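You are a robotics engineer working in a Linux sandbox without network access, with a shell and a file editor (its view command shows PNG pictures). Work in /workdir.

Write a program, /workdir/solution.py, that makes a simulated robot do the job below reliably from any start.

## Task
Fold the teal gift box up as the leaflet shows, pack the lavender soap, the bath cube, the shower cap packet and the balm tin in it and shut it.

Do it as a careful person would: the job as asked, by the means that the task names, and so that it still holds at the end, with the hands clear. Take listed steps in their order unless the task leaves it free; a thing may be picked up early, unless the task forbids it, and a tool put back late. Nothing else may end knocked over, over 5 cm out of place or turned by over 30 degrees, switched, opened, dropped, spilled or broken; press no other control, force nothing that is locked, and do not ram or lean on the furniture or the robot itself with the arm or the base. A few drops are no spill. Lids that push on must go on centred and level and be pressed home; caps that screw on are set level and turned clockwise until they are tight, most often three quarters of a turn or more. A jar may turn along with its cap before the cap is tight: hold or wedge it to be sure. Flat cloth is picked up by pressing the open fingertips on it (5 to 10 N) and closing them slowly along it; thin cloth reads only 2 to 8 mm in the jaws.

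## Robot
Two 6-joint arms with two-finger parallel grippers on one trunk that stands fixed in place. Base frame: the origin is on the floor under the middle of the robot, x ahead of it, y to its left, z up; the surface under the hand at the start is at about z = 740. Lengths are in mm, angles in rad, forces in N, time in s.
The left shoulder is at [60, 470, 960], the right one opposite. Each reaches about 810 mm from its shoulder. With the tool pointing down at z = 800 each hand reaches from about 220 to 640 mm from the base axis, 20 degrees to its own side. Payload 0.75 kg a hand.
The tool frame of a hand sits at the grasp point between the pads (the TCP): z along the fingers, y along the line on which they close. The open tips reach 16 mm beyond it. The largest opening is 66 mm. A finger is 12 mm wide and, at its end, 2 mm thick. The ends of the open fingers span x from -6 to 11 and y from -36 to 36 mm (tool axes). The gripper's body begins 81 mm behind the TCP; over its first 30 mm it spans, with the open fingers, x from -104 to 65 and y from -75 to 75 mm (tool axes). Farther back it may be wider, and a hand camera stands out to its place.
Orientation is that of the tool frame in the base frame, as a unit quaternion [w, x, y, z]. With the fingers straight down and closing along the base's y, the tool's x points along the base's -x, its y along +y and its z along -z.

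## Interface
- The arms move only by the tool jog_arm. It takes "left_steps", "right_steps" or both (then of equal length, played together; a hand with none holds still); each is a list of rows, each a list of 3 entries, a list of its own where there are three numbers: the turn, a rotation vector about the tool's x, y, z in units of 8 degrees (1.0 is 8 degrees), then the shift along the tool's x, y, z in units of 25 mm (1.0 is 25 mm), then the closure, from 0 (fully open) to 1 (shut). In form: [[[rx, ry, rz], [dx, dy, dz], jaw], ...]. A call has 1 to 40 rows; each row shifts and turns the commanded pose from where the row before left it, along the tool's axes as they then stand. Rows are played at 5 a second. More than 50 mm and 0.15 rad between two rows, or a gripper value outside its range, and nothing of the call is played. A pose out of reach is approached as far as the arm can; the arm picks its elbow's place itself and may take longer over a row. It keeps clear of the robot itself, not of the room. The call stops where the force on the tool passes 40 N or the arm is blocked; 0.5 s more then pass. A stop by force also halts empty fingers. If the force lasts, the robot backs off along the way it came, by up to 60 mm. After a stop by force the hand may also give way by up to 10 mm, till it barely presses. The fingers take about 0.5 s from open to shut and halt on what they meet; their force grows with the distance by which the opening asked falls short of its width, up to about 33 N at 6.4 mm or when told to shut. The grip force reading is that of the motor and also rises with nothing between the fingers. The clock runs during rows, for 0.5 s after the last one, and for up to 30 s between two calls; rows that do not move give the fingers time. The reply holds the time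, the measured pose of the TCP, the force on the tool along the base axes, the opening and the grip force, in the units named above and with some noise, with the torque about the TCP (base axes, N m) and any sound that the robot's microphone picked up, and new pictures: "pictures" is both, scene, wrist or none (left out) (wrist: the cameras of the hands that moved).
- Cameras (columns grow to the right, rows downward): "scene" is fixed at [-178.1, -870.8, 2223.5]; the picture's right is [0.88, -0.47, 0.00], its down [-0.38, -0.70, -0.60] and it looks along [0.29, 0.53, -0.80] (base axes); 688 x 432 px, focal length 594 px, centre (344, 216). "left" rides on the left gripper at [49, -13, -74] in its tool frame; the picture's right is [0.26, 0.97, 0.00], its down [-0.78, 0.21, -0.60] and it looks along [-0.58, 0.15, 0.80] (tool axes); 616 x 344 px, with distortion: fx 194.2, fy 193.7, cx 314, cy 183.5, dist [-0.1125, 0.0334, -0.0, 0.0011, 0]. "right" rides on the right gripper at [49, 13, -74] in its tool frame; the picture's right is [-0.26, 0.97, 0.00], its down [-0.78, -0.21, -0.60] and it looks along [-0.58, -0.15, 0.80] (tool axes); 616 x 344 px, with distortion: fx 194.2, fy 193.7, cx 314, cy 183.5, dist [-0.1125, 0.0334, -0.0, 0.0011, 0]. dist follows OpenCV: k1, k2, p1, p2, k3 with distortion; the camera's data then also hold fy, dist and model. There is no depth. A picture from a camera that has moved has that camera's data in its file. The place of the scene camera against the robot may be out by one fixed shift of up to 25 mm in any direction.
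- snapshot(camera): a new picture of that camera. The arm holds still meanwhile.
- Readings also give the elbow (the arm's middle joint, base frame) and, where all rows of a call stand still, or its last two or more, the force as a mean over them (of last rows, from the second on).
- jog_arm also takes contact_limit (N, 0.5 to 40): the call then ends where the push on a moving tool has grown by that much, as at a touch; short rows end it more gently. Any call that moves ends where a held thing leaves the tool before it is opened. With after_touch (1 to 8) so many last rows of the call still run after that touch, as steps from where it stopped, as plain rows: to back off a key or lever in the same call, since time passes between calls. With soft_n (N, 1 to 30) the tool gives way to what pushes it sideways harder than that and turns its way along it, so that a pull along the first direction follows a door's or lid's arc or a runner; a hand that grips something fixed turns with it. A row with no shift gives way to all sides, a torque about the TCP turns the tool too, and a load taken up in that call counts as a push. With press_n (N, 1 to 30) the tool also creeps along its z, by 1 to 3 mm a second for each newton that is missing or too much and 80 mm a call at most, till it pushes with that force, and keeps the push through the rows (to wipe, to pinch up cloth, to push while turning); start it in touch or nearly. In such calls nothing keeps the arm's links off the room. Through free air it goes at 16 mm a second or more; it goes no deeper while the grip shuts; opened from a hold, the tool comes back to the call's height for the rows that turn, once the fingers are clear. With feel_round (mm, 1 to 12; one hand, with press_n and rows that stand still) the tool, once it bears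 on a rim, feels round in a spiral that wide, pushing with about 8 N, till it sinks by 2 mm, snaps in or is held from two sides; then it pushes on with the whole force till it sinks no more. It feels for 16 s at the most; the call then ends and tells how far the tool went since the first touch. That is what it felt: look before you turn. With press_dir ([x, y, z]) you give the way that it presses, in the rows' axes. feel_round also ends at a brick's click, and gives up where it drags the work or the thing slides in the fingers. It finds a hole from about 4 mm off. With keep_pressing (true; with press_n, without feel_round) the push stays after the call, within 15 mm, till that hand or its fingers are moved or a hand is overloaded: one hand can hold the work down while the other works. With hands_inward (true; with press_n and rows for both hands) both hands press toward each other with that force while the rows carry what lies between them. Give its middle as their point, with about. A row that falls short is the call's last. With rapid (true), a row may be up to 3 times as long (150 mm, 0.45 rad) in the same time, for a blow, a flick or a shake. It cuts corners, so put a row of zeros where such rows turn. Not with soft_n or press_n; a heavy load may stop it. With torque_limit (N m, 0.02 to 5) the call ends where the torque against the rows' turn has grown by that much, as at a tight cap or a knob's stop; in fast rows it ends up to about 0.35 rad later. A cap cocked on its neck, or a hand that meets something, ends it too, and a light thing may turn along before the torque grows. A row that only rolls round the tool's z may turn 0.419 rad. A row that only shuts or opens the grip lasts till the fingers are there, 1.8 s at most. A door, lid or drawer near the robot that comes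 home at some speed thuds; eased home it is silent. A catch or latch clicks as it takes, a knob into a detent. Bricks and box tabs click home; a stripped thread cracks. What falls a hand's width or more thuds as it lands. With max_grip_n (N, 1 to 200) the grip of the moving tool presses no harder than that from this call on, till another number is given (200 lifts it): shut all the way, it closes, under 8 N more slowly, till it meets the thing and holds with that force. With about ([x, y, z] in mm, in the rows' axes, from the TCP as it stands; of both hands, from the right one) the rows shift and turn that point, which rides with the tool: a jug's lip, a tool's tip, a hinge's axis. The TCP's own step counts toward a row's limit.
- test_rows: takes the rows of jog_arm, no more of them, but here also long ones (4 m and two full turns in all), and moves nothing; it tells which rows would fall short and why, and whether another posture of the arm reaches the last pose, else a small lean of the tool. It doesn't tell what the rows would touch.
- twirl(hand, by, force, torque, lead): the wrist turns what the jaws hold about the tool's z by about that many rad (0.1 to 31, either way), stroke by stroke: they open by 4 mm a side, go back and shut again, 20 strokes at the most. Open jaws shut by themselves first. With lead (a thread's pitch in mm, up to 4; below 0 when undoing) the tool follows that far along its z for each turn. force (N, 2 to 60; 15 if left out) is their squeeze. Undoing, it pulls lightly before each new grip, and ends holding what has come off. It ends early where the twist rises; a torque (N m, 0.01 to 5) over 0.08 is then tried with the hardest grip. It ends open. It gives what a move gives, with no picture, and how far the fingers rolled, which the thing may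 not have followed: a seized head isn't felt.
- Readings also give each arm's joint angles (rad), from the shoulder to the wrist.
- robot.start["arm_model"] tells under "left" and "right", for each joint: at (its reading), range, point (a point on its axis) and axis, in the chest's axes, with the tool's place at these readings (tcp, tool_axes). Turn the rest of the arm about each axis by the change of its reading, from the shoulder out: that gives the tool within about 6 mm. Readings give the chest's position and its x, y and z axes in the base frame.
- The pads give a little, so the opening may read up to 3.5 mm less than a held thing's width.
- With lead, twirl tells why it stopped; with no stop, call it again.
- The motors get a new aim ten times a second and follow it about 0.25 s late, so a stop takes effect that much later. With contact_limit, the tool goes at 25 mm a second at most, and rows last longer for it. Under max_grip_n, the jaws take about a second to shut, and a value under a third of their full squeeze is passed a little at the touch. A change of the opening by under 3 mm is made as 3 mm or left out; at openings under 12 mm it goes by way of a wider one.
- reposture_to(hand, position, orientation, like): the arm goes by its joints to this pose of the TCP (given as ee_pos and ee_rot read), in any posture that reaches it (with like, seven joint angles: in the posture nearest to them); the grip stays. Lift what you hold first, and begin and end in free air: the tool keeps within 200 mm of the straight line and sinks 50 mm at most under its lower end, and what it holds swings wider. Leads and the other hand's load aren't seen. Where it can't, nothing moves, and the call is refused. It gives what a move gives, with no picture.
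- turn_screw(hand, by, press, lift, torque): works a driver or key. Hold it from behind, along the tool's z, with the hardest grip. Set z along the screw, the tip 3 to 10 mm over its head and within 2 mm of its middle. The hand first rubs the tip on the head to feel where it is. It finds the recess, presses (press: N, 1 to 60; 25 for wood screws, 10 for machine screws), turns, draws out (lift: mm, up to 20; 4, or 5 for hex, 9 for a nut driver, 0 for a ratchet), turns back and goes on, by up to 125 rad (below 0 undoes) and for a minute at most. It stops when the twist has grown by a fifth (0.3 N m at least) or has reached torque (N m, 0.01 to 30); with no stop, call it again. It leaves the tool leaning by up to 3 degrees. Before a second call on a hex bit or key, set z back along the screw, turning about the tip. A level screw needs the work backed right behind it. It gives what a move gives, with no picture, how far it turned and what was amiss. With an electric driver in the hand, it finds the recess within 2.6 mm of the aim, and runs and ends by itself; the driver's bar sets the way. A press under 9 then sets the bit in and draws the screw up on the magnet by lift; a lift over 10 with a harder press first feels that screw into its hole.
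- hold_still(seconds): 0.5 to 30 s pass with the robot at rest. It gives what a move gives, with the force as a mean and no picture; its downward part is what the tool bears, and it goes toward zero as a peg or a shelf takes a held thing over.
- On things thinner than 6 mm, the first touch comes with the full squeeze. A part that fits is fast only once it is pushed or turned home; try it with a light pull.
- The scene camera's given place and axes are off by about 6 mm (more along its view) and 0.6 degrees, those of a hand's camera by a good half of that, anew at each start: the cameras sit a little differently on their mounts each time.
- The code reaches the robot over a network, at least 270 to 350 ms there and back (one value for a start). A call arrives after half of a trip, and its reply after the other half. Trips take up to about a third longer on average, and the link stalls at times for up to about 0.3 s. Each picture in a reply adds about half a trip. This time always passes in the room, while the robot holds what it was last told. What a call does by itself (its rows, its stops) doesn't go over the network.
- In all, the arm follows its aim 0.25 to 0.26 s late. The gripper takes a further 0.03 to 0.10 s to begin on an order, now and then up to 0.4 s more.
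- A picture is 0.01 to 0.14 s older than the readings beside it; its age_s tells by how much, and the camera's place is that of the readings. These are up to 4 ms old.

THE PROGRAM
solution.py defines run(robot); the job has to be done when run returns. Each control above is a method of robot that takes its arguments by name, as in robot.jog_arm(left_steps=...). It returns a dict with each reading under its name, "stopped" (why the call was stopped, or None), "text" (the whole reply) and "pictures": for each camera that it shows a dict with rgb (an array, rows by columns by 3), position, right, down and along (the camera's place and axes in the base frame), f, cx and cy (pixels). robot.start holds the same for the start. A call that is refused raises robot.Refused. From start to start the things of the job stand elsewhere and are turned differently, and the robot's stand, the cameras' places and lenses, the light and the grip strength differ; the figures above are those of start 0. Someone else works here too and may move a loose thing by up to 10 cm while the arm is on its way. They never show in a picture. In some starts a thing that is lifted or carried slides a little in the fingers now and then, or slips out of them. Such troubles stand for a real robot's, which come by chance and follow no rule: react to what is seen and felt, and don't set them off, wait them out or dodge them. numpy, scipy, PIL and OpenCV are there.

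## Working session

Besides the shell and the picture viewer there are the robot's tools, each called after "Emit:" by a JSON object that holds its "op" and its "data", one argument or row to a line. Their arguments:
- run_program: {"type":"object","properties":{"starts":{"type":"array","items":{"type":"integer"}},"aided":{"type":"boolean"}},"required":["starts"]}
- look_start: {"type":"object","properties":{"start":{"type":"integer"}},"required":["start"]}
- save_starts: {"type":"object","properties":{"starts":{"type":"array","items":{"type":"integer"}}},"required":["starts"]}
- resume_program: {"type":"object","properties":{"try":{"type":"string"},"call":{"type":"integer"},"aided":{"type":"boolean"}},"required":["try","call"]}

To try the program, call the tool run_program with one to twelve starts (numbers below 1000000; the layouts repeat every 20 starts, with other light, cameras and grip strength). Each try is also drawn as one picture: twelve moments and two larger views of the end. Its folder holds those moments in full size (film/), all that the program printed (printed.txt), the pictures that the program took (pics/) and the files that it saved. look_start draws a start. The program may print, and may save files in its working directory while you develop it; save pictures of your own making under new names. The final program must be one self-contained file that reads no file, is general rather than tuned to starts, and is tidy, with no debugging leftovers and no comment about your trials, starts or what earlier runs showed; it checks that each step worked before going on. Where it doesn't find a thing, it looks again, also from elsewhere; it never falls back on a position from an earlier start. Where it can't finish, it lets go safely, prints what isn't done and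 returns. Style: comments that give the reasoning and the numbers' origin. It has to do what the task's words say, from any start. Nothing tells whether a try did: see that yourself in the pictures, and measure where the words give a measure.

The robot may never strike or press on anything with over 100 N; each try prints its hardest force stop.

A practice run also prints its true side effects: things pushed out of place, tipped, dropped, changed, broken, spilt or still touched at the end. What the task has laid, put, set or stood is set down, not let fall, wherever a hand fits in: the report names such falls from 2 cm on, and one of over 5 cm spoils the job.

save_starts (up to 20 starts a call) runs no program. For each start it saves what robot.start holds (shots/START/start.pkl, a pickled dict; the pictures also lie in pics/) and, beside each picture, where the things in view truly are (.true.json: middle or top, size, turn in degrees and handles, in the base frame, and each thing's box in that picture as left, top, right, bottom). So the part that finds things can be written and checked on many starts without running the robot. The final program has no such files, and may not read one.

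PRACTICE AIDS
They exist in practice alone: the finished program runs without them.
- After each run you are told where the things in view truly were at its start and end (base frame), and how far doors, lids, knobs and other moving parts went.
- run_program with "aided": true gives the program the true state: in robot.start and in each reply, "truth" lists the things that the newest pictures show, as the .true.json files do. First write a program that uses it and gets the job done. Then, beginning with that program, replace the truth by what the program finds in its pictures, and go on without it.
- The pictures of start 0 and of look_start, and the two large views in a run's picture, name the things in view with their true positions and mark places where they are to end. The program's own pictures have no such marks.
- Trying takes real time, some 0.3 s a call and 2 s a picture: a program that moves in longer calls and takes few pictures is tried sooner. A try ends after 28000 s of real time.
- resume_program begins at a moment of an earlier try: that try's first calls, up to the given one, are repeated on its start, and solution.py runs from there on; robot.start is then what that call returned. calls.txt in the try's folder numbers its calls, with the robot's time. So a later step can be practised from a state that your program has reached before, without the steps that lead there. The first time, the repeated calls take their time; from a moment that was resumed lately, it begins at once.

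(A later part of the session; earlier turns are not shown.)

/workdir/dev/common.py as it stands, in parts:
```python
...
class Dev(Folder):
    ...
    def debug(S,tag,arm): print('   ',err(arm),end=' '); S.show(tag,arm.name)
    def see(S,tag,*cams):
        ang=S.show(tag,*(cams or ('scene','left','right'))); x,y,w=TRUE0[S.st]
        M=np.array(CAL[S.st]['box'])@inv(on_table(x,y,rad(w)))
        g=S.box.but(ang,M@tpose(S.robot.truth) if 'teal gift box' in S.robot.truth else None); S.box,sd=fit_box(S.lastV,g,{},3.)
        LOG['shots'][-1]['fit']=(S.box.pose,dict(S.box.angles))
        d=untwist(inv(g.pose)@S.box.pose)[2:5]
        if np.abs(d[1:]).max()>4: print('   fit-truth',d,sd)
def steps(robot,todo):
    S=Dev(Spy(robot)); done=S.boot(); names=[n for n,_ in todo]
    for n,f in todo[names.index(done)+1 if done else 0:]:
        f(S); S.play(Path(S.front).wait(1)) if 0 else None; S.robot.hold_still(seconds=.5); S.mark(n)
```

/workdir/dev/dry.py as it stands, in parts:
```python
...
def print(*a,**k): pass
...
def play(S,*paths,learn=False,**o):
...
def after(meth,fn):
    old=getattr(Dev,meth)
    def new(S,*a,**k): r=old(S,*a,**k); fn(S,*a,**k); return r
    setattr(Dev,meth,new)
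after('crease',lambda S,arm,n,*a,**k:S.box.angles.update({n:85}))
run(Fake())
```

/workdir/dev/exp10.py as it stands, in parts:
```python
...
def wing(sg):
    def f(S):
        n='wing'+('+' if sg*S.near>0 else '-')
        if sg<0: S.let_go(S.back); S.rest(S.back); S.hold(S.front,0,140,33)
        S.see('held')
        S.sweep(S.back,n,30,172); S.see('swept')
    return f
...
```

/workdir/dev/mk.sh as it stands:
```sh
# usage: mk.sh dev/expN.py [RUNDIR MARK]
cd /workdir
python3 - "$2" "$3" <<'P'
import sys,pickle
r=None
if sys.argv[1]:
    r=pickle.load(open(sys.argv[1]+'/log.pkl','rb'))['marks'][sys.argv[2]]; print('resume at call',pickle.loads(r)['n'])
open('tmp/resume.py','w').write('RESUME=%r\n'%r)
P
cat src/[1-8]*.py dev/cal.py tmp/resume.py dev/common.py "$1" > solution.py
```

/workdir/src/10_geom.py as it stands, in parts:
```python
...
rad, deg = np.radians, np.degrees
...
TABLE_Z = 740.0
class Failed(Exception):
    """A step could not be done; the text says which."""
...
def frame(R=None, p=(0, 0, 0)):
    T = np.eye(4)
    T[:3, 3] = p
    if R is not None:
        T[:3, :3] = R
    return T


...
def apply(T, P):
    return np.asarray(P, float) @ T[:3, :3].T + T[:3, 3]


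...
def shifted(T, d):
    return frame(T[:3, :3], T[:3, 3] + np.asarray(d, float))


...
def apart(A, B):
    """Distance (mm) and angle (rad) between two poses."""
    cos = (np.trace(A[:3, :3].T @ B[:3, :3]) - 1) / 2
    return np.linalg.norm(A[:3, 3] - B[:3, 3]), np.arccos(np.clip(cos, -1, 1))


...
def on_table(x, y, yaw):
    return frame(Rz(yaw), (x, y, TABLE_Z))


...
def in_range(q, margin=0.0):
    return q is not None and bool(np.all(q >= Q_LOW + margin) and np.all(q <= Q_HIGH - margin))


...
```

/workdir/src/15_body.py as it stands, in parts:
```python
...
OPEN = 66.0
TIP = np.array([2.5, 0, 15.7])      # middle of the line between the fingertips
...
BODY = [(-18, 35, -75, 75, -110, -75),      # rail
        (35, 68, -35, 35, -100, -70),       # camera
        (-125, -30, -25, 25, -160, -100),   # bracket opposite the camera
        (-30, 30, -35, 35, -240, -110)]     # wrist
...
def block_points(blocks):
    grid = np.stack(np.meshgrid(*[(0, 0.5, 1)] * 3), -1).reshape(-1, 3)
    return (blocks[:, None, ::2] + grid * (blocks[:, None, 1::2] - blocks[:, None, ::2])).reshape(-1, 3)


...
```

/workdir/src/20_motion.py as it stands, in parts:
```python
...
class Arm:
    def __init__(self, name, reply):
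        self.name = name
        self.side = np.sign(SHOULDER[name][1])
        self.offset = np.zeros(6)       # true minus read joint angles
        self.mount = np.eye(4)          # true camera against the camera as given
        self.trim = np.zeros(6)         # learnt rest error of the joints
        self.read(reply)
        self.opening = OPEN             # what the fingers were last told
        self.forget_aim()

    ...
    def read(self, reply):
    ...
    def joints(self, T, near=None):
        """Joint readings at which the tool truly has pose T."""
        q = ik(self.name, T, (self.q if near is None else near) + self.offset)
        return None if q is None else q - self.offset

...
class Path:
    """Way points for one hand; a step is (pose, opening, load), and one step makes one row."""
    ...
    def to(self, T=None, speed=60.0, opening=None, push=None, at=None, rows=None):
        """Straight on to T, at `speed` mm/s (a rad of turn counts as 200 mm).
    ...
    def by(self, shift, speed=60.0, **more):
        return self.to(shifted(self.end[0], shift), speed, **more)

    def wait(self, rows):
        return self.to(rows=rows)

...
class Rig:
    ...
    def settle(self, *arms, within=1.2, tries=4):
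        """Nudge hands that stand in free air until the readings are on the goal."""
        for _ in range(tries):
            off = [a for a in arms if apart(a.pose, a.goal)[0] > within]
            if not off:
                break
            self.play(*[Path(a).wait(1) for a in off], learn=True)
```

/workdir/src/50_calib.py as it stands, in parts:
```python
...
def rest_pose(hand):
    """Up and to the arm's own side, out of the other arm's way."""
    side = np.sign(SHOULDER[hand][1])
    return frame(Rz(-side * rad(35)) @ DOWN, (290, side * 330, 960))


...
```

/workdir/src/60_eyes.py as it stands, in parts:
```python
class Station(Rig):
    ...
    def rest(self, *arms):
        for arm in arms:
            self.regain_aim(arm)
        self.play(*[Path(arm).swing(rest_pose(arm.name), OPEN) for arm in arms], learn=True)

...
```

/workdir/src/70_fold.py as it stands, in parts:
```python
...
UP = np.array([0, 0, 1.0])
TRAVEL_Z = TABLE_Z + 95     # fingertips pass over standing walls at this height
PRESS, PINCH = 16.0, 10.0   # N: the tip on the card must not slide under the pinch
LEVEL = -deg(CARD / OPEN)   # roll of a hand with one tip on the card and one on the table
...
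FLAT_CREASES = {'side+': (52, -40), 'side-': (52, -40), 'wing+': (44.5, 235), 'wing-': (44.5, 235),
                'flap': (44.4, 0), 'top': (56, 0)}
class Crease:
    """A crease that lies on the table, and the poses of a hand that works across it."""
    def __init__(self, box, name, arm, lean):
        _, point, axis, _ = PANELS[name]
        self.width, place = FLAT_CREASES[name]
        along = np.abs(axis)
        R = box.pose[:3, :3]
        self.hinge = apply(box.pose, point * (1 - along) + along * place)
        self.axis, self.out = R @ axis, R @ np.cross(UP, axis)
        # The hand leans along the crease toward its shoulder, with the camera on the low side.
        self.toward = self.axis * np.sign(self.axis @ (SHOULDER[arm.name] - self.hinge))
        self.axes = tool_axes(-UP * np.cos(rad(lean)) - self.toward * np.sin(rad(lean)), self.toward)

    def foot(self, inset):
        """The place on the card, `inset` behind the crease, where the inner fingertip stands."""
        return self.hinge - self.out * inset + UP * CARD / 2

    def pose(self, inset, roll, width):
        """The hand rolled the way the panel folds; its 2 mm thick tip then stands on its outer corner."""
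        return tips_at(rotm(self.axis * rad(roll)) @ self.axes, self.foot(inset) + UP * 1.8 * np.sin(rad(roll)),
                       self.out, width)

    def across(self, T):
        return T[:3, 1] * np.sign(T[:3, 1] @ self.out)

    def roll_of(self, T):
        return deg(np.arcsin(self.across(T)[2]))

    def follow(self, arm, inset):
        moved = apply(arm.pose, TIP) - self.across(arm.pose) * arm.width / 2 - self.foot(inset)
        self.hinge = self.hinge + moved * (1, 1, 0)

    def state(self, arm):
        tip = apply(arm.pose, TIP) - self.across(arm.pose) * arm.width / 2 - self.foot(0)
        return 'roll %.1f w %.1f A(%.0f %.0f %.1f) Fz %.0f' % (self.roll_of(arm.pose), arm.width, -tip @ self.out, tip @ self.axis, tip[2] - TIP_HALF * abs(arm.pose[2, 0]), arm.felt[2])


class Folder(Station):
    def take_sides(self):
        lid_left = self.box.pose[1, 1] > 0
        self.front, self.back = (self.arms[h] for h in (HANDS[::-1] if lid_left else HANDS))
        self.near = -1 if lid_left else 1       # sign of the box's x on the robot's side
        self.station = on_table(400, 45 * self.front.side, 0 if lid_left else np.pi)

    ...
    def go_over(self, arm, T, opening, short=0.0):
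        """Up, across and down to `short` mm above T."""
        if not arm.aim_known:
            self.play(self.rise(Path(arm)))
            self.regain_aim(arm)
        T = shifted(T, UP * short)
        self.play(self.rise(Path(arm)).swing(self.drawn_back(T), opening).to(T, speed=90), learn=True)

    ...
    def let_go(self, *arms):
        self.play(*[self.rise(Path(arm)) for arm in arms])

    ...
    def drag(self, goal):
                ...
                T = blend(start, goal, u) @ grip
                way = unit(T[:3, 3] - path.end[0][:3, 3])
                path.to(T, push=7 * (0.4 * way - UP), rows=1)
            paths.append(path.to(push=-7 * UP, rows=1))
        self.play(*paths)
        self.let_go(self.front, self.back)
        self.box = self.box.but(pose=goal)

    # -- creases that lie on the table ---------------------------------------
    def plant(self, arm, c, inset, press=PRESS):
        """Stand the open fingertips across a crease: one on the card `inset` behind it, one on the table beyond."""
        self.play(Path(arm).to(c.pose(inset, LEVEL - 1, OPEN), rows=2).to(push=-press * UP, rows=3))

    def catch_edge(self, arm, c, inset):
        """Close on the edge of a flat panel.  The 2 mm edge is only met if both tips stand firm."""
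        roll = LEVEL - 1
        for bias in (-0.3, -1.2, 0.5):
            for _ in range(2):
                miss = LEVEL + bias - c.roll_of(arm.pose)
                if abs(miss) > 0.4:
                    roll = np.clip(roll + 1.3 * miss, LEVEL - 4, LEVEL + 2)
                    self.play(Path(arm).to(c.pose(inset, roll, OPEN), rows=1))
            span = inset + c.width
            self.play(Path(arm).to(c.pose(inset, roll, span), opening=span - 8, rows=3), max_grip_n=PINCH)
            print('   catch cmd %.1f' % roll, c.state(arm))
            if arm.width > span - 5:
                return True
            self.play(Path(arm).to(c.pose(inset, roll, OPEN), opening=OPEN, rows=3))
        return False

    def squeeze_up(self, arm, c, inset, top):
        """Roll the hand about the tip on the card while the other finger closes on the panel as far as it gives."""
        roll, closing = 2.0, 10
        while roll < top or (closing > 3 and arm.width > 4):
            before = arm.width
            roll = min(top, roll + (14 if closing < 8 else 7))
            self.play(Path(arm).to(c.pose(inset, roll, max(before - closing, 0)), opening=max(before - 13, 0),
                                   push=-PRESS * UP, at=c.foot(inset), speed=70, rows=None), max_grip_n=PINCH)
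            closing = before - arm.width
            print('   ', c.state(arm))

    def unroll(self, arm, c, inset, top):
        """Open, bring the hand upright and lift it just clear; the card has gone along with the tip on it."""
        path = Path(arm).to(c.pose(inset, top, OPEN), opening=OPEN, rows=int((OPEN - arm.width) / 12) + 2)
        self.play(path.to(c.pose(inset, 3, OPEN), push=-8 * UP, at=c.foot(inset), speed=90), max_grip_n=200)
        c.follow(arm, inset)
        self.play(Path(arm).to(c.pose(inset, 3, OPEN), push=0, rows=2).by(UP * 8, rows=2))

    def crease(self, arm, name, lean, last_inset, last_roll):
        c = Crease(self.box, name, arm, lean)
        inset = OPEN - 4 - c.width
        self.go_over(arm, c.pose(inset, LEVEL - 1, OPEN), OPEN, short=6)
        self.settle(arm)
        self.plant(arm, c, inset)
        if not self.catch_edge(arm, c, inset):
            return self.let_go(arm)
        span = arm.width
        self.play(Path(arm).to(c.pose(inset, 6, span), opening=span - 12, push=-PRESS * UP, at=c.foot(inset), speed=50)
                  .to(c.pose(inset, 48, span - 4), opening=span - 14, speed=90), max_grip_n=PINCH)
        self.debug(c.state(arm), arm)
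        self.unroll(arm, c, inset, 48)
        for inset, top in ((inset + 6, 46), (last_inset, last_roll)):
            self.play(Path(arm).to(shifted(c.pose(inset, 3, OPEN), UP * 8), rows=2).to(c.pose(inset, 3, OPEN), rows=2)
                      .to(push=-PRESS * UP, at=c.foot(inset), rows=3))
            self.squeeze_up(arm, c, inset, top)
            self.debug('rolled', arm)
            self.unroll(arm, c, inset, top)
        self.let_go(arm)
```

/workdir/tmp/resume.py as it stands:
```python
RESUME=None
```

```bash
cd /workdir
cat > dev/exp14.py <<'E'
def sgn(S,sg): return '+' if sg*S.near>0 else '-'
def s_drag(S):
    for _ in range(2):
        S.drag(S.station); S.see('dragged')
        d=apart(S.box.pose,S.station)
        if d[0]<12 and d[1]<rad(4): break
    S.rest(S.back)
def trial(S,arm,c,N,press,bias):
    inset=OPEN-5-c.width
    S.go_over(arm,c.pose(inset,LEVEL-1,OPEN),OPEN,short=6); S.settle(arm)
    S.play(Path(arm).to(c.pose(inset,LEVEL-1,OPEN),rows=2).to(push=-press*UP,rows=3)); roll=LEVEL-1
    for _ in range(2):
        miss=LEVEL+bias-c.roll_of(arm.pose)
        if abs(miss)>.3: roll=np.clip(roll+1.3*miss,LEVEL-4,LEVEL+3); S.play(Path(arm).to(c.pose(inset,roll,OPEN),rows=1))
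    span=inset+c.width; out='N%d P%d b%.1f cmd %.1f '%(N,press,bias,roll)
    try:
        S.play(Path(arm).to(c.pose(inset,roll,span),opening=span-8,rows=3),max_grip_n=N); out+=c.state(arm); w=arm.width
        S.play(Path(arm).to(c.pose(inset,9,w),opening=w-10,push=-press*UP,at=c.foot(inset),speed=50),max_grip_n=N); out+=' | %.1f'%(arm.width-w)
        S.play(Path(arm).wait(2),max_grip_n=N); out+=' %.1f '%(arm.width-w)+c.state(arm)
    except Stopped: out+=' STOP'
    print('OK ' if w-arm.width<4 and w>span-6 else '-- ',out)
    S.play(Path(arm).to(opening=OPEN,rows=2),max_grip_n=200); S.play(Path(arm).to(push=0,rows=2).by(UP*10,rows=2))
def study(n,hand,leans):
    def f(S):
        name=n if isinstance(n,str) else n[0]+sgn(S,n[1]); arm=getattr(S,hand)
        other=S.front if arm is S.back else S.back
        if apart(other.goal,rest_pose(other.name))[0]>5: S.rest(other)
        for lean in leans:
            print(name,'lean',lean)
            for N,P,b in ((4,16,0),(7,16,0),(10,16,0),(4,16,-.7),(4,16,.5),(7,22,0)):
                trial(S,arm,Crease(S.box,name,arm,lean),N,P,b); S.see('after',arm.name)
        S.let_go(arm)
    return f
def run(robot):
    steps(robot,[('drag',s_drag),('wfar',study(('wing',-1),'back',(0,15))),('far',study(('side',-1),'front',(15,)))])
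E
sh dev/mk.sh dev/exp14.py runs/021_start19 drag
```

```text
resume at call 16
```

Emit:
{"op": "resume_program", "data": {
  "try": "runs/021_start19",
  "call": 16,
  "aided": true
}}

```text
start 19: the program ran to its end; ended at 425 s after 186 calls; force stops 0; side effects: none; picture: runs/022_start19/film.png
truly, at the start (base frame, mm): teal gift box middle [440.0, 63.0, 741.0], turned -177.0 degrees; lavender soap middle [318.0, 325.0, 751.0], turned -116.0 degrees; teal gift box inside top [440.0, 62.0, 742.0], turned -177.0 degrees; bath cube middle [569.0, -326.0, 752.0], turned -103.0 degrees; shower cap packet middle [528.0, -432.0, 749.0], turned -101.0 degrees; balm tin middle [582.0, 297.0, 750.0], turned -24.0 degrees; teal gift box right lid wing middle [340.0, -155.0, 741.0], turned to 0.0 degrees (shut 90.0, open 0.0); teal gift box wall top middle [432.0, 197.0, 741.0], turned to -0.0 degrees (shut 90.0, open 0.0); teal gift box right front ear middle [312.0, 162.0, 741.0], turned to -0.0 degrees (shut 90.0, open 0.0); teal gift box front wall middle [434.0, 168.0, 741.0], turned to -0.0 degrees (shut 90.0, open 0.0); teal gift box inner wall middle [430.0, 224.0, 741.0], turned to -0.0 degrees (shut 90.0, open 0.0); teal gift box lid middle [452.0, -145.0, 741.0], turned to 0.0 degrees (shut 90.0, open 0.0); teal gift box lid flap middle [458.0, -242.0, 741.0], turned to 0.0 degrees (shut 90.0, open 0.0); teal gift box right back ear middle [325.0, -49.0, 741.0], turned to 0.0 degrees (shut 90.0, open 0.0); teal gift box right side middle [318.0, 56.0, 741.0], turned to 0.0 degrees (shut 90.0, open 0.0); teal gift box back wall middle [446.0, -43.0, 741.0], turned to -0.0 degrees (shut 90.0, open 0.0)
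truly, at the end (base frame, mm): teal gift box middle [349.0, 58.0, 741.0], turned 177.0 degrees; lavender soap middle [318.0, 325.0, 751.0], turned -116.0 degrees; teal gift box inside top [349.0, 57.0, 742.0], turned 177.0 degrees; bath cube middle [569.0, -326.0, 752.0], turned -103.0 degrees; shower cap packet middle [528.0, -432.0, 749.0], turned -101.0 degrees; balm tin middle [582.0, 297.0, 750.0], turned -24.0 degrees; teal gift box left front ear middle [475.0, 159.0, 741.0], turned to 0.2 degrees (shut 90.0, open 0.0); teal gift box left side middle [471.0, 52.0, 741.0], turned to 0.1 degrees (shut 90.0, open 0.0); teal gift box front wall middle [354.0, 164.0, 741.0], turned to 0.1 degrees (shut 90.0, open 0.0); teal gift box wall top middle [355.0, 192.0, 741.0], turned to -0.0 degrees (shut 90.0, open 0.0); teal gift box inner wall middle [356.0, 220.0, 741.0], turned to 0.0 degrees (shut 90.0, open 0.0); teal gift box left back ear middle [466.0, -53.0, 741.0], turned to 0.3 degrees (shut 90.0, open 0.0); teal gift box back wall middle [344.0, -48.0, 741.0], turned to -0.0 degrees (shut 90.0, open 0.0); teal gift box lid flap middle [335.0, -247.0, 741.0], turned to 0.3 degrees (shut 90.0, open 0.0); teal gift box right front ear middle [232.0, 170.0, 741.0], turned to -0.0 degrees (shut 90.0, open 0.0); teal gift box right side middle [227.0, 63.0, 741.0], turned to -0.0 degrees (shut 90.0, open 0.0)
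truly, parts that move: teal gift box right lid wing turns from 90 (shut) to 0 (open) degrees: 0 at the start, 0 to 0.8 on the way, 0.8 at the end; teal gift box wall top turns from 90 (shut) to 0 (open) degrees: -0 at the start, -0 to -0 on the way, -0 at the end; teal gift box right front ear turns from 90 (shut) to 0 (open) degrees: -0 at the start, -0 to 0.2 on the way, -0 at the end; teal gift box front wall turns from 90 (shut) to 0 (open) degrees: -0 at the start, -0 to 0.1 on the way, 0.1 at the end; teal gift box inner wall turns from 90 (shut) to 0 (open) degrees: -0 at the start, -0 to -0 on the way, 0 at the end; teal gift box lid turns from 90 (shut) to 0 (open) degrees: 0 at the start, 0 to 0.2 on the way, 0.1 at the end; teal gift box lid flap turns from 90 (shut) to 0 (open) degrees: 0 at the start, 0 to 0.4 on the way, 0.3 at the end; teal gift box right back ear turns from 90 (shut) to 0 (open) degrees: 0 at the start, -0.1 to 0.2 on the way, -0.1 at the end
roll -1.5 w 60.6 A(15 1 -0.1) Fz 12 | -0.5 -0.5 roll 8.8 w 60.1 A(17 2 -0.0) Fz 13
[39] after t=85 402 50 741 -179.0  
OK  N10 P16 b0.0 cmd -1.6 roll -1.3 w 59.5 A(15 1 -0.3) Fz 11 | -1.0 -3.3 roll 8.8 w 56.2 A(15 2 0.1) Fz 10
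[48] after t=104 398 49 741 -179.0  
--  N4 P16 b-0.7 cmd -3.1 roll -1.9 w 63.2 A(12 0 0.2) Fz 10 | -10.7 -10.9 roll 8.3 w 52.3 A(15 2 -0.0) Fz 14
[58] after t=125 396 49 741 180.0  
OK  N4 P16 b0.5 cmd -1.0 roll -1.0 w 60.6 A(17 1 -0.1) Fz 11 | -0.8 -0.5 roll 8.4 w 60.1 A(19 2 -0.0) Fz 14
[69] after t=147 394 48 741 180.0  
OK  N7 P22 b0.0 cmd -2.0 roll -1.7 w 60.6 A(16 1 -0.4) Fz 16 | -0.8 -0.8 roll 8.8 w 59.8 A(18 1 0.0) Fz 15
[79] after t=168 393 47 741 179.0  
wing- lean 15
--  N4 P16 b0.0 cmd -2.6 roll -1.6 w 59.3 A(17 5 0.1) Fz 12 | -10.4 -10.7 roll 8.9 w 48.6 A(16 6 0.0) Fz 14
[87] after t=185 390 44 741 179.0  
--  N7 P16 b0.0 cmd -2.6 roll -1.5 w 59.3 A(15 5 0.1) Fz 14 | -9.4 -8.9 roll 9.0 w 50.4 A(16 7 0.3) Fz 18
[95] after t=203 387 41 741 179.0  
--  N10 P16 b0.0 cmd -2.6 roll -1.3 w 59.5 A(15 4 0.2) Fz 12 | -9.3 -8.8 roll 9.4 w 50.7 A(15 7 0.1) Fz 17
[105] after t=224 386 40 741 179.0  
--  N4 P16 b-0.7 cmd -4.4 roll -2.0 w 58.2 A(11 5 0.6) Fz 10 | -10.1 -10.6 roll 9.4 w 47.6 A(13 6 0.1) Fz 14
[116] after t=246 381 41 741 178.0  
--  N4 P16 b0.5 cmd -2.2 roll -1.2 w 59.3 A(16 4 0.1) Fz 14 | -8.6 -8.9 roll 9.3 w 50.4 A(16 5 0.1) Fz 16
[127] after t=268 378 39 741 178.0  
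--  N7 P22 b0.0 cmd -2.6 roll -1.5 w 58.8 A(16 6 0.0) Fz 18 | -9.9 -9.9 roll 9.3 w 48.9 A(17 8 -0.0) Fz 21
[139] after t=292 373 36 741 178.0  
== mark wfar call 141
side- lean 15
OK  N4 P16 b0.0 cmd -2.6 roll -1.5 w 59.8 A(10 -6 -0.0) Fz 15 | -0.3 -0.3 roll 9.6 w 59.5 A(10 -7 0.1) Fz 14
[151] after t=321 372 39 741 178.0  
OK  N7 P16 b0.0 cmd -2.6 roll -1.5 w 58.8 A(9 -5 -0.1) Fz 15 | -0.6 -0.6 roll 9.6 w 58.2 A(9 -7 0.2) Fz 14
[160] after t=341 370 44 741 178.0  
--  N10 P16 b0.0 cmd -2.6 roll -1.5 w 58.8 A(8 -6 0.0) Fz 13 | -5.5 -6.0 roll 9.9 w 52.8 A(4 -9 -0.1) Fz 15
[168] after t=358 363 46 741 178.0  
--  N4 P16 b-0.7 cmd -4.5 roll -2.0 w 54.9 A(3 -8 0.1) Fz 15 | -3.7 -3.7 roll 9.9 w 51.2 A(6 -12 0.3) Fz 13
[180] after t=382 355 48 741 178.0  
OK  N4 P16 b0.5 cmd -2.6 roll -1.5 w 59.3 A(9 -6 0.1) Fz 15 | -2.1 -2.1 roll 9.8 w 57.2 A(9 -8 0.1) Fz 15
[189] after t=402 352 52 741 178.0  
OK  N7 P22 b0.0 cmd -3.4 roll -1.6 w 58.5 A(8 -7 -0.2) Fz 18 | -0.5 -0.5 roll 10.1 w 58.0 A(10 -9 0.2) Fz 17
[198] after t=421 349 58 741 177.0  
== mark far call 200
```

```bash
cd /workdir
python3 - <<'E'
s=open('src/70_fold.py').read()
i=s.index('    # -- creases that lie on the table')
s=s[:i]+'''    # -- creases that lie on the table ---------------------------------------
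    def pinch_move(self, path, force):
        """A panel that flips over feels to the robot like a thing lost from the grip; that is no reason to stop."""
        try:
            self.play(path, max_grip_n=force)
        except Stopped:
            if 'left the tool' not in (self.reply['stopped'] or ''):
                raise

    def lift_from_flat(self, arm, c, bias):
        """Pinch between the panel's edge and a tip pressed on the card behind the crease, and roll the hand.

        The 2 mm edge is only met if both tips stand firm, so the roll is set by its reading first."""
        inset, roll = OPEN - 5 - c.width, LEVEL - 0.5
        self.go_over(arm, c.pose(inset, roll, OPEN), OPEN, short=6)
        self.settle(arm)
        self.play(Path(arm).to(c.pose(inset, roll, OPEN), rows=2).to(push=-PRESS * UP, rows=3))
        for _ in range(2):
            miss = LEVEL + bias - c.roll_of(arm.pose)
            if abs(miss) > 0.3:
                roll = np.clip(roll + 1.3 * miss, LEVEL - 3, LEVEL + 3)
                self.play(Path(arm).to(c.pose(inset, roll, OPEN), rows=1))
        span = inset + c.width
        self.pinch_move(Path(arm).to(c.pose(inset, roll, span), opening=span - 8, rows=3), 7)
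        print('   catch cmd %.1f' % roll, c.state(arm))
        if arm.width > span - 6:
            span = arm.width
            self.pinch_move(Path(arm).to(c.pose(inset, 9, span), opening=span - 10, push=-PRESS * UP, at=c.foot(inset), speed=50)
                            .to(c.pose(inset, c.steepest(span - 6), span - 5), opening=span - 18, speed=100), 7)
            self.debug(c.state(arm), arm)

    def squeeze_over(self, arm, c, angle, peak):
        """Fold a panel that stands at `angle` on to about `peak`.

        The outer finger carries the edge until it slides up the pad, then wedges the panel against the inner one."""
        inset = min(OPEN - 5 - c.width * np.cos(rad(angle)), c.inset_for(peak))
        self.go_over(arm, c.pose(inset, 3, OPEN), OPEN, short=6)
        self.play(Path(arm).to(c.pose(inset, 3, OPEN), rows=2).to(push=-PRESS * UP, at=c.foot(inset), rows=3))
        roll, closing = 3.0, 10.0
        for _ in range(10):
            before, steepest = arm.width, c.steepest(max(arm.width - 13, 0))
            if roll >= steepest - 1 and (closing < 3 or before < 4):
                break
            roll = min(steepest, roll + (15 if closing < 8 else 8))
            self.pinch_move(Path(arm).to(c.pose(inset, roll, max(before - closing, 0)), opening=max(before - 13, 0),
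                                         push=-PRESS * UP, at=c.foot(inset), speed=80), 11)
            closing = before - arm.width
            print('   ', c.state(arm))
        self.debug('squeezed a=%.0f' % inset, arm)

    def slip_off(self, arm, c):
        """Open with the inner tip in its place, and draw the fingers out along themselves."""
        T = arm.goal
        T = shifted(T, c.across(T) * (OPEN - arm.width) / 2)
        path = Path(arm).to(T, opening=OPEN, rows=int((OPEN - arm.width) / 15) + 2).to(push=0, rows=2)
        path.by(UP * 5, rows=1).by(-T[:3, 2] * 40, speed=100)
        self.play(path.to(frame(c.axes, apply(path.end[0], TIP) * (1, 1, 0) + UP * (TRAVEL_Z + 20)), speed=150), max_grip_n=200)

    def crease(self, arm, name, lean, rest):
        """Fold a panel so far over that it springs back to about `rest` degrees."""
        peak = (rest + 5) / 0.58 + 4
        for attempt in range(9):
            angle = self.box.angles[name] + (self.box.angles['inner'] if name == 'top' else 0)
            if angle > rest - 3:
                return
            c = Crease(self.box, name, arm, lean)
            if angle < 10:
                self.lift_from_flat(arm, c, (0.2, 0.6, -0.2)[attempt % 3] + angle / 3)
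            else:
                self.squeeze_over(arm, c, angle, peak)
            self.slip_off(arm, c)
            self.see('after', arm.name, 'scene')
        raise Failed('the %s would not fold' % name)
'''
i=s.index('    def follow('); j=s.index('    def state(')
s=s[:i]+'''    def steepest(self, width):
        """The largest roll at which the gripper's body clears the card."""
        corners = block_points(np.array(BODY, float))
        return next(r for r in range(56, 0, -1) if apply(self.pose(0, r, width), corners)[:, 2].min() > TABLE_Z + 4)

    def inset_for(self, peak):
        """Inset at which a panel, wedged with its edge on the inner pad, stands at `peak`."""
        roll = self.steepest(10)
        return np.clip(self.width * np.sin(rad(peak - 90 - roll)) / np.cos(rad(roll)), 16, self.width - 6)

'''+s[j:]
s=s.replace("PRESS, PINCH = 16.0, 10.0   # N: the tip on the card must not slide under the pinch","PRESS = 20.0                # N on the tip that holds the card; it must not slide under a pinch of half that")
open('src/70_fold.py','w').write(s)
E
cat > dev/exp13.py <<'E'
def sgn(S,sg): return '+' if sg*S.near>0 else '-'
def s_drag(S):
    for _ in range(2):
        S.drag(S.station); S.see('dragged')
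        d=apart(S.box.pose,S.station)
        if d[0]<12 and d[1]<rad(4): break
    S.rest(S.back)
def one(n,hand,lean,rest):
    def f(S):
        name=n if isinstance(n,str) else n[0]+sgn(S,n[1]); arm=getattr(S,hand)
        other=S.front if arm is S.back else S.back
        if apart(other.goal,rest_pose(other.name))[0]>5: S.rest(other)
        S.crease(arm,name,lean,rest)
    return f
def run(robot):
    steps(robot,[('drag',s_drag),('far',one(('side',-1),'front',12,78)),('near',one(('side',1),'front',3,78)),('top',one('top','front',0,80)),
      ('wfar',one(('wing',-1),'back',0,90)),('wnear',one(('wing',1),'back',0,90)),('flap',one('flap','back',0,93))])
E
sh dev/mk.sh dev/exp13.py; python3 - <<'E'
s=open('/workdir/dev/dry.py').read()
s=s.replace("after('crease',lambda S,arm,n,*a,**k:S.box.angles.update({n:85}))","after('slip_off',lambda S,arm,c:S.box.angles.update({c.name:min(92,S.box.angles[c.name]*2+35)}))")
open('/workdir/dev/dry.py','w').write(s)
s=open('/workdir/src/70_fold.py').read()
s=s.replace("        self.width, place = FLAT_CREASES[name]\n","        self.name = name\n        self.width, place = FLAT_CREASES[name]\n")
open('/workdir/src/70_fold.py','w').write(s)
E
sh dev/mk.sh dev/exp13.py; python3 dev/dry.py 19;  sh dev/mk.sh dev/exp13.py runs/021_start19 drag
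```

```text
drag plat 140  | table 54  | leaf 99  | reach 129  | joint 451  | q4 535  | card 53  | hands 77 
far plat 103  | table 6 pinch_move:904 | leaf 31  | reach 26  | joint 89 lift_from_flat:916 | q4 388  | card 6 pinch_move:904 front | hands 248 
near plat 22 lift_from_flat:916 | table 6 pinch_move:904 | leaf 112  | reach 24 slip_off:956 | joint 34 pinch_move:904 | q4 741  | card 5 pinch_move:904 floor | hands 209 
resume at call 16Traceback (most recent call last):
  File "/workdir/dev/dry.py", line 40, in <module>
    run(Fake())
    ~~~^^^^^^^^
  File "solution.py", line 1047, in run
    steps(robot,[('drag',s_drag),('far',one(('side',-1),'front',12,78)),('near',one(('side',1),'front',3,78)),('top',one('top','front',0,80)),
    ~~~~~^^^^^^^^^^^^^^^^^^^^^^^^^^^^^^^^^^^^^^^^^^^^^^^^^^^^^^^^^^^^^^^^^^^^^^^^^^^^^^^^^^^^^^^^^^^^^^^^^^^^^^^^^^^^^^^^^^^^^^^^^^^^^^^^^^^^^
      ('wfar',one(('wing',-1),'back',0,90)),('wnear',one(('wing',1),'back',0,90)),('flap',one('flap','back',0,93))])
      ^^^^^^^^^^^^^^^^^^^^^^^^^^^^^^^^^^^^^^^^^^^^^^^^^^^^^^^^^^^^^^^^^^^^^^^^^^^^^^^^^^^^^^^^^^^^^^^^^^^^^^^^^^^^^^
  File "solution.py", line 1031, in steps
    f(S); S.play(Path(S.front).wait(1)) if 0 else None; S.robot.hold_still(seconds=.5); S.mark(n)
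    ~^^^
  File "solution.py", line 1044, in f
    S.crease(arm,name,lean,rest)
    ~~~~~~~~^^^^^^^^^^^^^^^^^^^^
  File "solution.py", line 970, in crease
    self.slip_off(arm, c)
    ~~~~~~~~~~~~~^^^^^^^^
  File "/workdir/dev/dry.py", line 37, in new
    def new(S,*a,**k): r=old(S,*a,**k); fn(S,*a,**k); return r
                         ~~~^^^^^^^^^^
  File "solution.py", line 956, in slip_off
    self.play(path.to(frame(c.axes, apply(path.end[0], TIP) * (1, 1, 0) + UP * (TRAVEL_Z + 20)), speed=150), max_grip_n=200)
    ~~~~~~~~~^^^^^^^^^^^^^^^^^^^^^^^^^^^^^^^^^^^^^^^^^^^^^^^^^^^^^^^^^^^^^^^^^^^^^^^^^^^^^^^^^^^^^^^^^^^^^^^^^^^^^^^^^^^^^^^
  File "/workdir/dev/dry.py", line 14, in play
    rows=max(len(p.steps) for p in paths); plans=[S.aims(p,rows) for p in paths]; who=sys._getframe(1).f_code.co_name+':%d'%sys._getframe(1).f_lineno
                                                  ~~~~~~^^^^^^^^
  File "solution.py", line 356, in aims
    raise Failed('the %s hand cannot reach %s' % (arm.name, T[:3, 3].round()))
Failed: the left hand cannot reach [402. 157. 803.]
```

```bash
cd /workdir; python3 - <<'E'
s=open('src/70_fold.py').read()
s=s.replace("        self.name = name\n","        self.name, self.arm = name, arm\n")
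s=s.replace('''        """The largest roll at which the gripper's body clears the card."""
        corners = block_points(np.array(BODY, float))
        return next(r for r in range(56, 0, -1) if apply(self.pose(0, r, width), corners)[:, 2].min() > TABLE_Z + 4)
''','''        """The largest roll at which the gripper's body clears the card and the arm has reach to spare."""
        corners = block_points(np.array(BODY, float))
        for roll in range(56, 25, -1):
            T = self.pose(25, roll, width)
            if apply(T, corners)[:, 2].min() > TABLE_Z + 4 and in_range(self.arm.joints(T), 0.08):
                break
        return roll
''')
s=s.replace('''        path.by(UP * 5, rows=1).by(-T[:3, 2] * 40, speed=100)
        self.play(path.to(frame(c.axes, apply(path.end[0], TIP) * (1, 1, 0) + UP * (TRAVEL_Z + 20)), speed=150), max_grip_n=200)''','''        path.by(UP * 5, rows=1).by(UP * 22 - c.out * 8, speed=100)
        self.play(path.to(shifted(c.pose(25, 0, OPEN), UP * (TRAVEL_Z - TABLE_Z)), speed=150), max_grip_n=200)''')
s=s.replace('and draw the fingers out along themselves','and lift the fingers off')
s=s.replace("on_table(400, 45 * self.front.side","on_table(400, 65 * self.front.side")
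open('src/70_fold.py','w').write(s)
E
sed -i "s/one('top','front',0,80)/one('top','front',6,80)/; s/'front',3,78/'front',6,78/" dev/exp13.py; sh dev/mk.sh dev/exp13.py; python3 dev/dry.py 19
```

```text
drag plat 141  | table 54  | leaf 99  | reach 129  | joint 451  | q4 544  | card 53  | hands 77 
far plat 103  | table 6 pinch_move:908 | leaf 31  | reach 37  | joint 149 lift_from_flat:920 | q4 350  | card 6 pinch_move:908 front | hands 264 
near plat 22 lift_from_flat:920 | table 7 pinch_move:908 | leaf 87  | reach 50  | joint 118 pinch_move:908 | q4 632  | card 6 pinch_move:908 floor | hands 227 
top plat 70  | table 7 pinch_move:908 | leaf 114  | reach 51  | joint 104 pinch_move:908 | q4 620  | card 17 pinch_move:908 side+ | hands 244 
wfar plat 87  | table 5 pinch_move:908 | leaf 44  | reach 50  | joint 237  | q4 445  | card 17 pinch_move:908 lid | hands 294 
wnear plat 32  | table 5 pinch_move:908 | leaf 93  | reach 63  | joint 155  | q4 597  | card 17 pinch_move:908 lid | hands 263 
flap plat 74  | table 7 pinch_move:908 | leaf 97  | reach 45  | joint 70 pinch_move:908 | q4 678  | card 11 pinch_move:908 back | hands 261 
```

Emit:
{"op": "run_program", "data": {
  "starts": [19],
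  "aided": true
}}

```text
start 19: the program crashed; ended at 135 s after 61 calls; force stops 0; side effects: guest box is still touched; guest box left side is still touched; picture: runs/023_start19/film.png
truly, at the start (base frame, mm): teal gift box middle [440.0, 63.0, 741.0], turned -177.0 degrees; lavender soap middle [318.0, 325.0, 751.0], turned -116.0 degrees; teal gift box inside top [440.0, 62.0, 742.0], turned -177.0 degrees; bath cube middle [569.0, -326.0, 752.0], turned -103.0 degrees; shower cap packet middle [528.0, -432.0, 749.0], turned -101.0 degrees; balm tin middle [582.0, 297.0, 750.0], turned -24.0 degrees; teal gift box right lid wing middle [340.0, -155.0, 741.0], turned to 0.0 degrees (shut 90.0, open 0.0); teal gift box wall top middle [432.0, 197.0, 741.0], turned to -0.0 degrees (shut 90.0, open 0.0); teal gift box right front ear middle [312.0, 162.0, 741.0], turned to -0.0 degrees (shut 90.0, open 0.0); teal gift box front wall middle [434.0, 168.0, 741.0], turned to -0.0 degrees (shut 90.0, open 0.0); teal gift box inner wall middle [430.0, 224.0, 741.0], turned to -0.0 degrees (shut 90.0, open 0.0); teal gift box lid middle [452.0, -145.0, 741.0], turned to 0.0 degrees (shut 90.0, open 0.0); teal gift box lid flap middle [458.0, -242.0, 741.0], turned to 0.0 degrees (shut 90.0, open 0.0); teal gift box right back ear middle [325.0, -49.0, 741.0], turned to 0.0 degrees (shut 90.0, open 0.0); teal gift box right side middle [318.0, 56.0, 741.0], turned to 0.0 degrees (shut 90.0, open 0.0); teal gift box back wall middle [446.0, -43.0, 741.0], turned to -0.0 degrees (shut 90.0, open 0.0)
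truly, at the end (base frame, mm): teal gift box middle [349.0, 124.0, 741.0], turned 176.0 degrees; lavender soap middle [316.0, 334.0, 751.0], turned -118.0 degrees; teal gift box inside top [349.0, 122.0, 742.0], turned 176.0 degrees; bath cube middle [569.0, -326.0, 752.0], turned -103.0 degrees; shower cap packet middle [528.0, -432.0, 749.0], turned -101.0 degrees; balm tin middle [582.0, 297.0, 750.0], turned -24.0 degrees; teal gift box left front ear middle [447.0, 223.0, 767.0], turned to -10.0 degrees (shut 90.0, open 0.0); teal gift box left side middle [435.0, 118.0, 765.0], turned to 113.2 degrees (shut 90.0, open 0.0); teal gift box front wall middle [357.0, 229.0, 746.0], turned to 10.1 degrees (shut 90.0, open 0.0); teal gift box wall top middle [359.0, 256.0, 751.0], turned to 4.4 degrees (shut 90.0, open 0.0); teal gift box inner wall middle [360.0, 283.0, 759.0], turned to 3.8 degrees (shut 90.0, open 0.0); teal gift box left back ear middle [428.0, 13.0, 764.0], turned to 0.8 degrees (shut 90.0, open 0.0); teal gift box back wall middle [342.0, 18.0, 741.0], turned to 0.0 degrees (shut 90.0, open 0.0); teal gift box right front ear middle [235.0, 238.0, 741.0], turned to 0.0 degrees (shut 90.0, open 0.0); teal gift box right side middle [228.0, 132.0, 741.0], turned to 0.1 degrees (shut 90.0, open 0.0); teal gift box right back ear middle [221.0, 27.0, 741.0], turned to 0.5 degrees (shut 90.0, open 0.0)
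truly, parts that move: teal gift box right lid wing turns from 90 (shut) to 0 (open) degrees: 0 at the start, 0 to 0.4 on the way, 0.4 at the end; teal gift box wall top turns from 90 (shut) to 0 (open) degrees: -0 at the start, -0 to 4.4 on the way, 4.4 at the end; teal gift box right front ear turns from 90 (shut) to 0 (open) degrees: -0 at the start, -0 to 0.1 on the way, 0 at the end; teal gift box front wall turns from 90 (shut) to 0 (open) degrees: -0 at the start, -0.3 to 10.4 on the way, 10.1 at the end; teal gift box inner wall turns from 90 (shut) to 0 (open) degrees: -0 at the start, -0.2 to 3.9 on the way, 3.8 at the end; teal gift box lid turns from 90 (shut) to 0 (open) degrees: 0 at the start, 0 to 0 on the way, 0 at the end; teal gift box lid flap turns from 90 (shut) to 0 (open) degrees: 0 at the start, 0 to 0.5 on the way, 0.5 at the end; teal gift box right back ear turns from 90 (shut) to 0 (open) degrees: 0 at the start, 0 to 0.8 on the way, 0.5 at the end
5 A(19 -4 1.7) Fz 21
    roll 50.7 w 44.7 A(20 -4 1.6) Fz 27
    l err [-3.2  5.6  0.7] F [-2.  4. 27.] w 45 [52] squeezed a=14 t=115 357 110 741 178.0  back:0 front:8 inner:4 side-:73 top:4
[55] after t=121 352 121 745 175.0 3 side-:37
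   fit-truth [-16.3  -2.  -16.4] [0.2 0.7 1.5]
    roll 11.4 w 53.8 A(17 -6 0.2) Fz 16
    roll 18.1 w 40.8 A(20 -8 0.6) Fz 16
    roll 26.0 w 26.8 A(20 -8 0.6) Fz 16
   REACH 61 left hand out of reach, approached as far as the arm can row 2 (row 2: the arm can't take that pose from this posture; short by 4.0 mm and 0.035 rad)
Traceback (most recent call last):
  File "solution.py", line 1051, in run
    steps(robot,[('drag',s_drag),('far',one(('side',-1),'front',12,78)),('near',one(('side',1),'front',6,78)),('top',one('top','front',6,80)),
    ~~~~~^^^^^^^^^^^^^^^^^^^^^^^^^^^^^^^^^^^^^^^^^^^^^^^^^^^^^^^^^^^^^^^^^^^^^^^^^^^^^^^^^^^^^^^^^^^^^^^^^^^^^^^^^^^^^^^^^^^^^^^^^^^^^^^^^^^^^
  File "solution.py", line 1035, in steps
    f(S); S.play(Path(S.front).wait(1)) if 0 else None; S.robot.hold_still(seconds=.5); S.mark(n)
    ~^^^
  File "solution.py", line 1048, in f
    S.crease(arm,name,lean,rest)
    ~~~~~~~~^^^^^^^^^^^^^^^^^^^^
  File "solution.py", line 973, in crease
    self.squeeze_over(arm, c, angle, peak)
    ~~~~~~~~~~~~~~~~~^^^^^^^^^^^^^^^^^^^^^
  File "solution.py", line 948, in squeeze_over
    self.pinch_move(Path(arm).to(c.pose(inset, roll, max(before - closing, 0)), opening=max(before - 13, 0),
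    ~~~~~~~~~~~~~~~^^^^^^^^^^^^^^^^^^^^^^^^^^^^^^^^^^^^^^^^^^^^^^^^^^^^^^^^^^^^^^^^^^^^^^^^^^^^^^^^^^^^^^^^^
  File "solution.py", line 908, in pinch_move
    self.play(path, max_grip_n=force)
    ~~~~~~~~~^^^^^^^^^^^^^^^^^^^^^^^^
  File "solution.py", line 388, in play
    raise Stopped('a move was cut short: %s' % (self.reply['stopped'] or 'out of reach'))
<run_path>.Stopped: a move was cut short: out of reach
```

```bash
cd /workdir; d=$(ls -d runs/* | tail -1); grep -v '^    roll' $d/printed.txt | sed 's/. err.*\] w [0-9]* \[/[/' | cut -c1-130
```

```text
[14] dragged t=28 405 70 741 -178.0  
== mark drag call 16
   catch cmd -2.8 roll -1.5 w 59.5 A(9 -7 -0.2) Fz 16
    [22] roll 52.2 w 40.0 A(11 -7 0.9) Fz 19 t=50 404 76 741 -178.0  
[25] after t=57 396 82 741 178.0  
   catch cmd -2.1 roll -1.0 w 58.8 A(10 -4 -0.3) Fz 19
    [30] roll 52.5 w 37.4 A(12 -6 0.8) Fz 18 t=69 394 89 741 178.0  side-:10
[33] after t=75 388 95 741 175.0  side-:10
    [41] squeezed a=10 t=92 379 96 741 180.0  side-:57
[44] after t=98 370 106 744 175.0 2 back:2 front:4 inner:2 side-:26 top:2
   fit-truth [-13.8  -2.1 -13.8] [0.2 0.7 1.5]
    [52] squeezed a=14 t=115 357 110 741 178.0  back:0 front:8 inner:4 side-:73 top:4
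[55] after t=121 352 121 745 175.0 3 side-:37
   fit-truth [-16.3  -2.  -16.4] [0.2 0.7 1.5]
   REACH 61 left hand out of reach, approached as far as the arm can row 2 (row 2: the arm can't take that pose from this posture;
Traceback (most recent call last):
  File "solution.py", line 1051, in run
    steps(robot,[('drag',s_drag),('far',one(('side',-1),'front',12,78)),('near',one(('side',1),'front',6,78)),('top',one('top','fr
    ~~~~~^^^^^^^^^^^^^^^^^^^^^^^^^^^^^^^^^^^^^^^^^^^^^^^^^^^^^^^^^^^^^^^^^^^^^^^^^^^^^^^^^^^^^^^^^^^^^^^^^^^^^^^^^^^^^^^^^^^^^^^^^
  File "solution.py", line 1035, in steps
    f(S); S.play(Path(S.front).wait(1)) if 0 else None; S.robot.hold_still(seconds=.5); S.mark(n)
    ~^^^
  File "solution.py", line 1048, in f
    S.crease(arm,name,lean,rest)
    ~~~~~~~~^^^^^^^^^^^^^^^^^^^^
  File "solution.py", line 973, in crease
    self.squeeze_over(arm, c, angle, peak)
    ~~~~~~~~~~~~~~~~~^^^^^^^^^^^^^^^^^^^^^
  File "solution.py", line 948, in squeeze_over
    self.pinch_move(Path(arm).to(c.pose(inset, roll, max(before - closing, 0)), opening=max(before - 13, 0),
    ~~~~~~~~~~~~~~~^^^^^^^^^^^^^^^^^^^^^^^^^^^^^^^^^^^^^^^^^^^^^^^^^^^^^^^^^^^^^^^^^^^^^^^^^^^^^^^^^^^^^^^^^
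  File "solution.py", line 908, in pinch_move
    self.play(path, max_grip_n=force)
    ~~~~~~~~~^^^^^^^^^^^^^^^^^^^^^^^^
  File "solution.py", line 388, in play
    raise Stopped('a move was cut short: %s' % (self.reply['stopped'] or 'out of reach'))
<run_path>.Stopped: a move was cut short: out of reach
```

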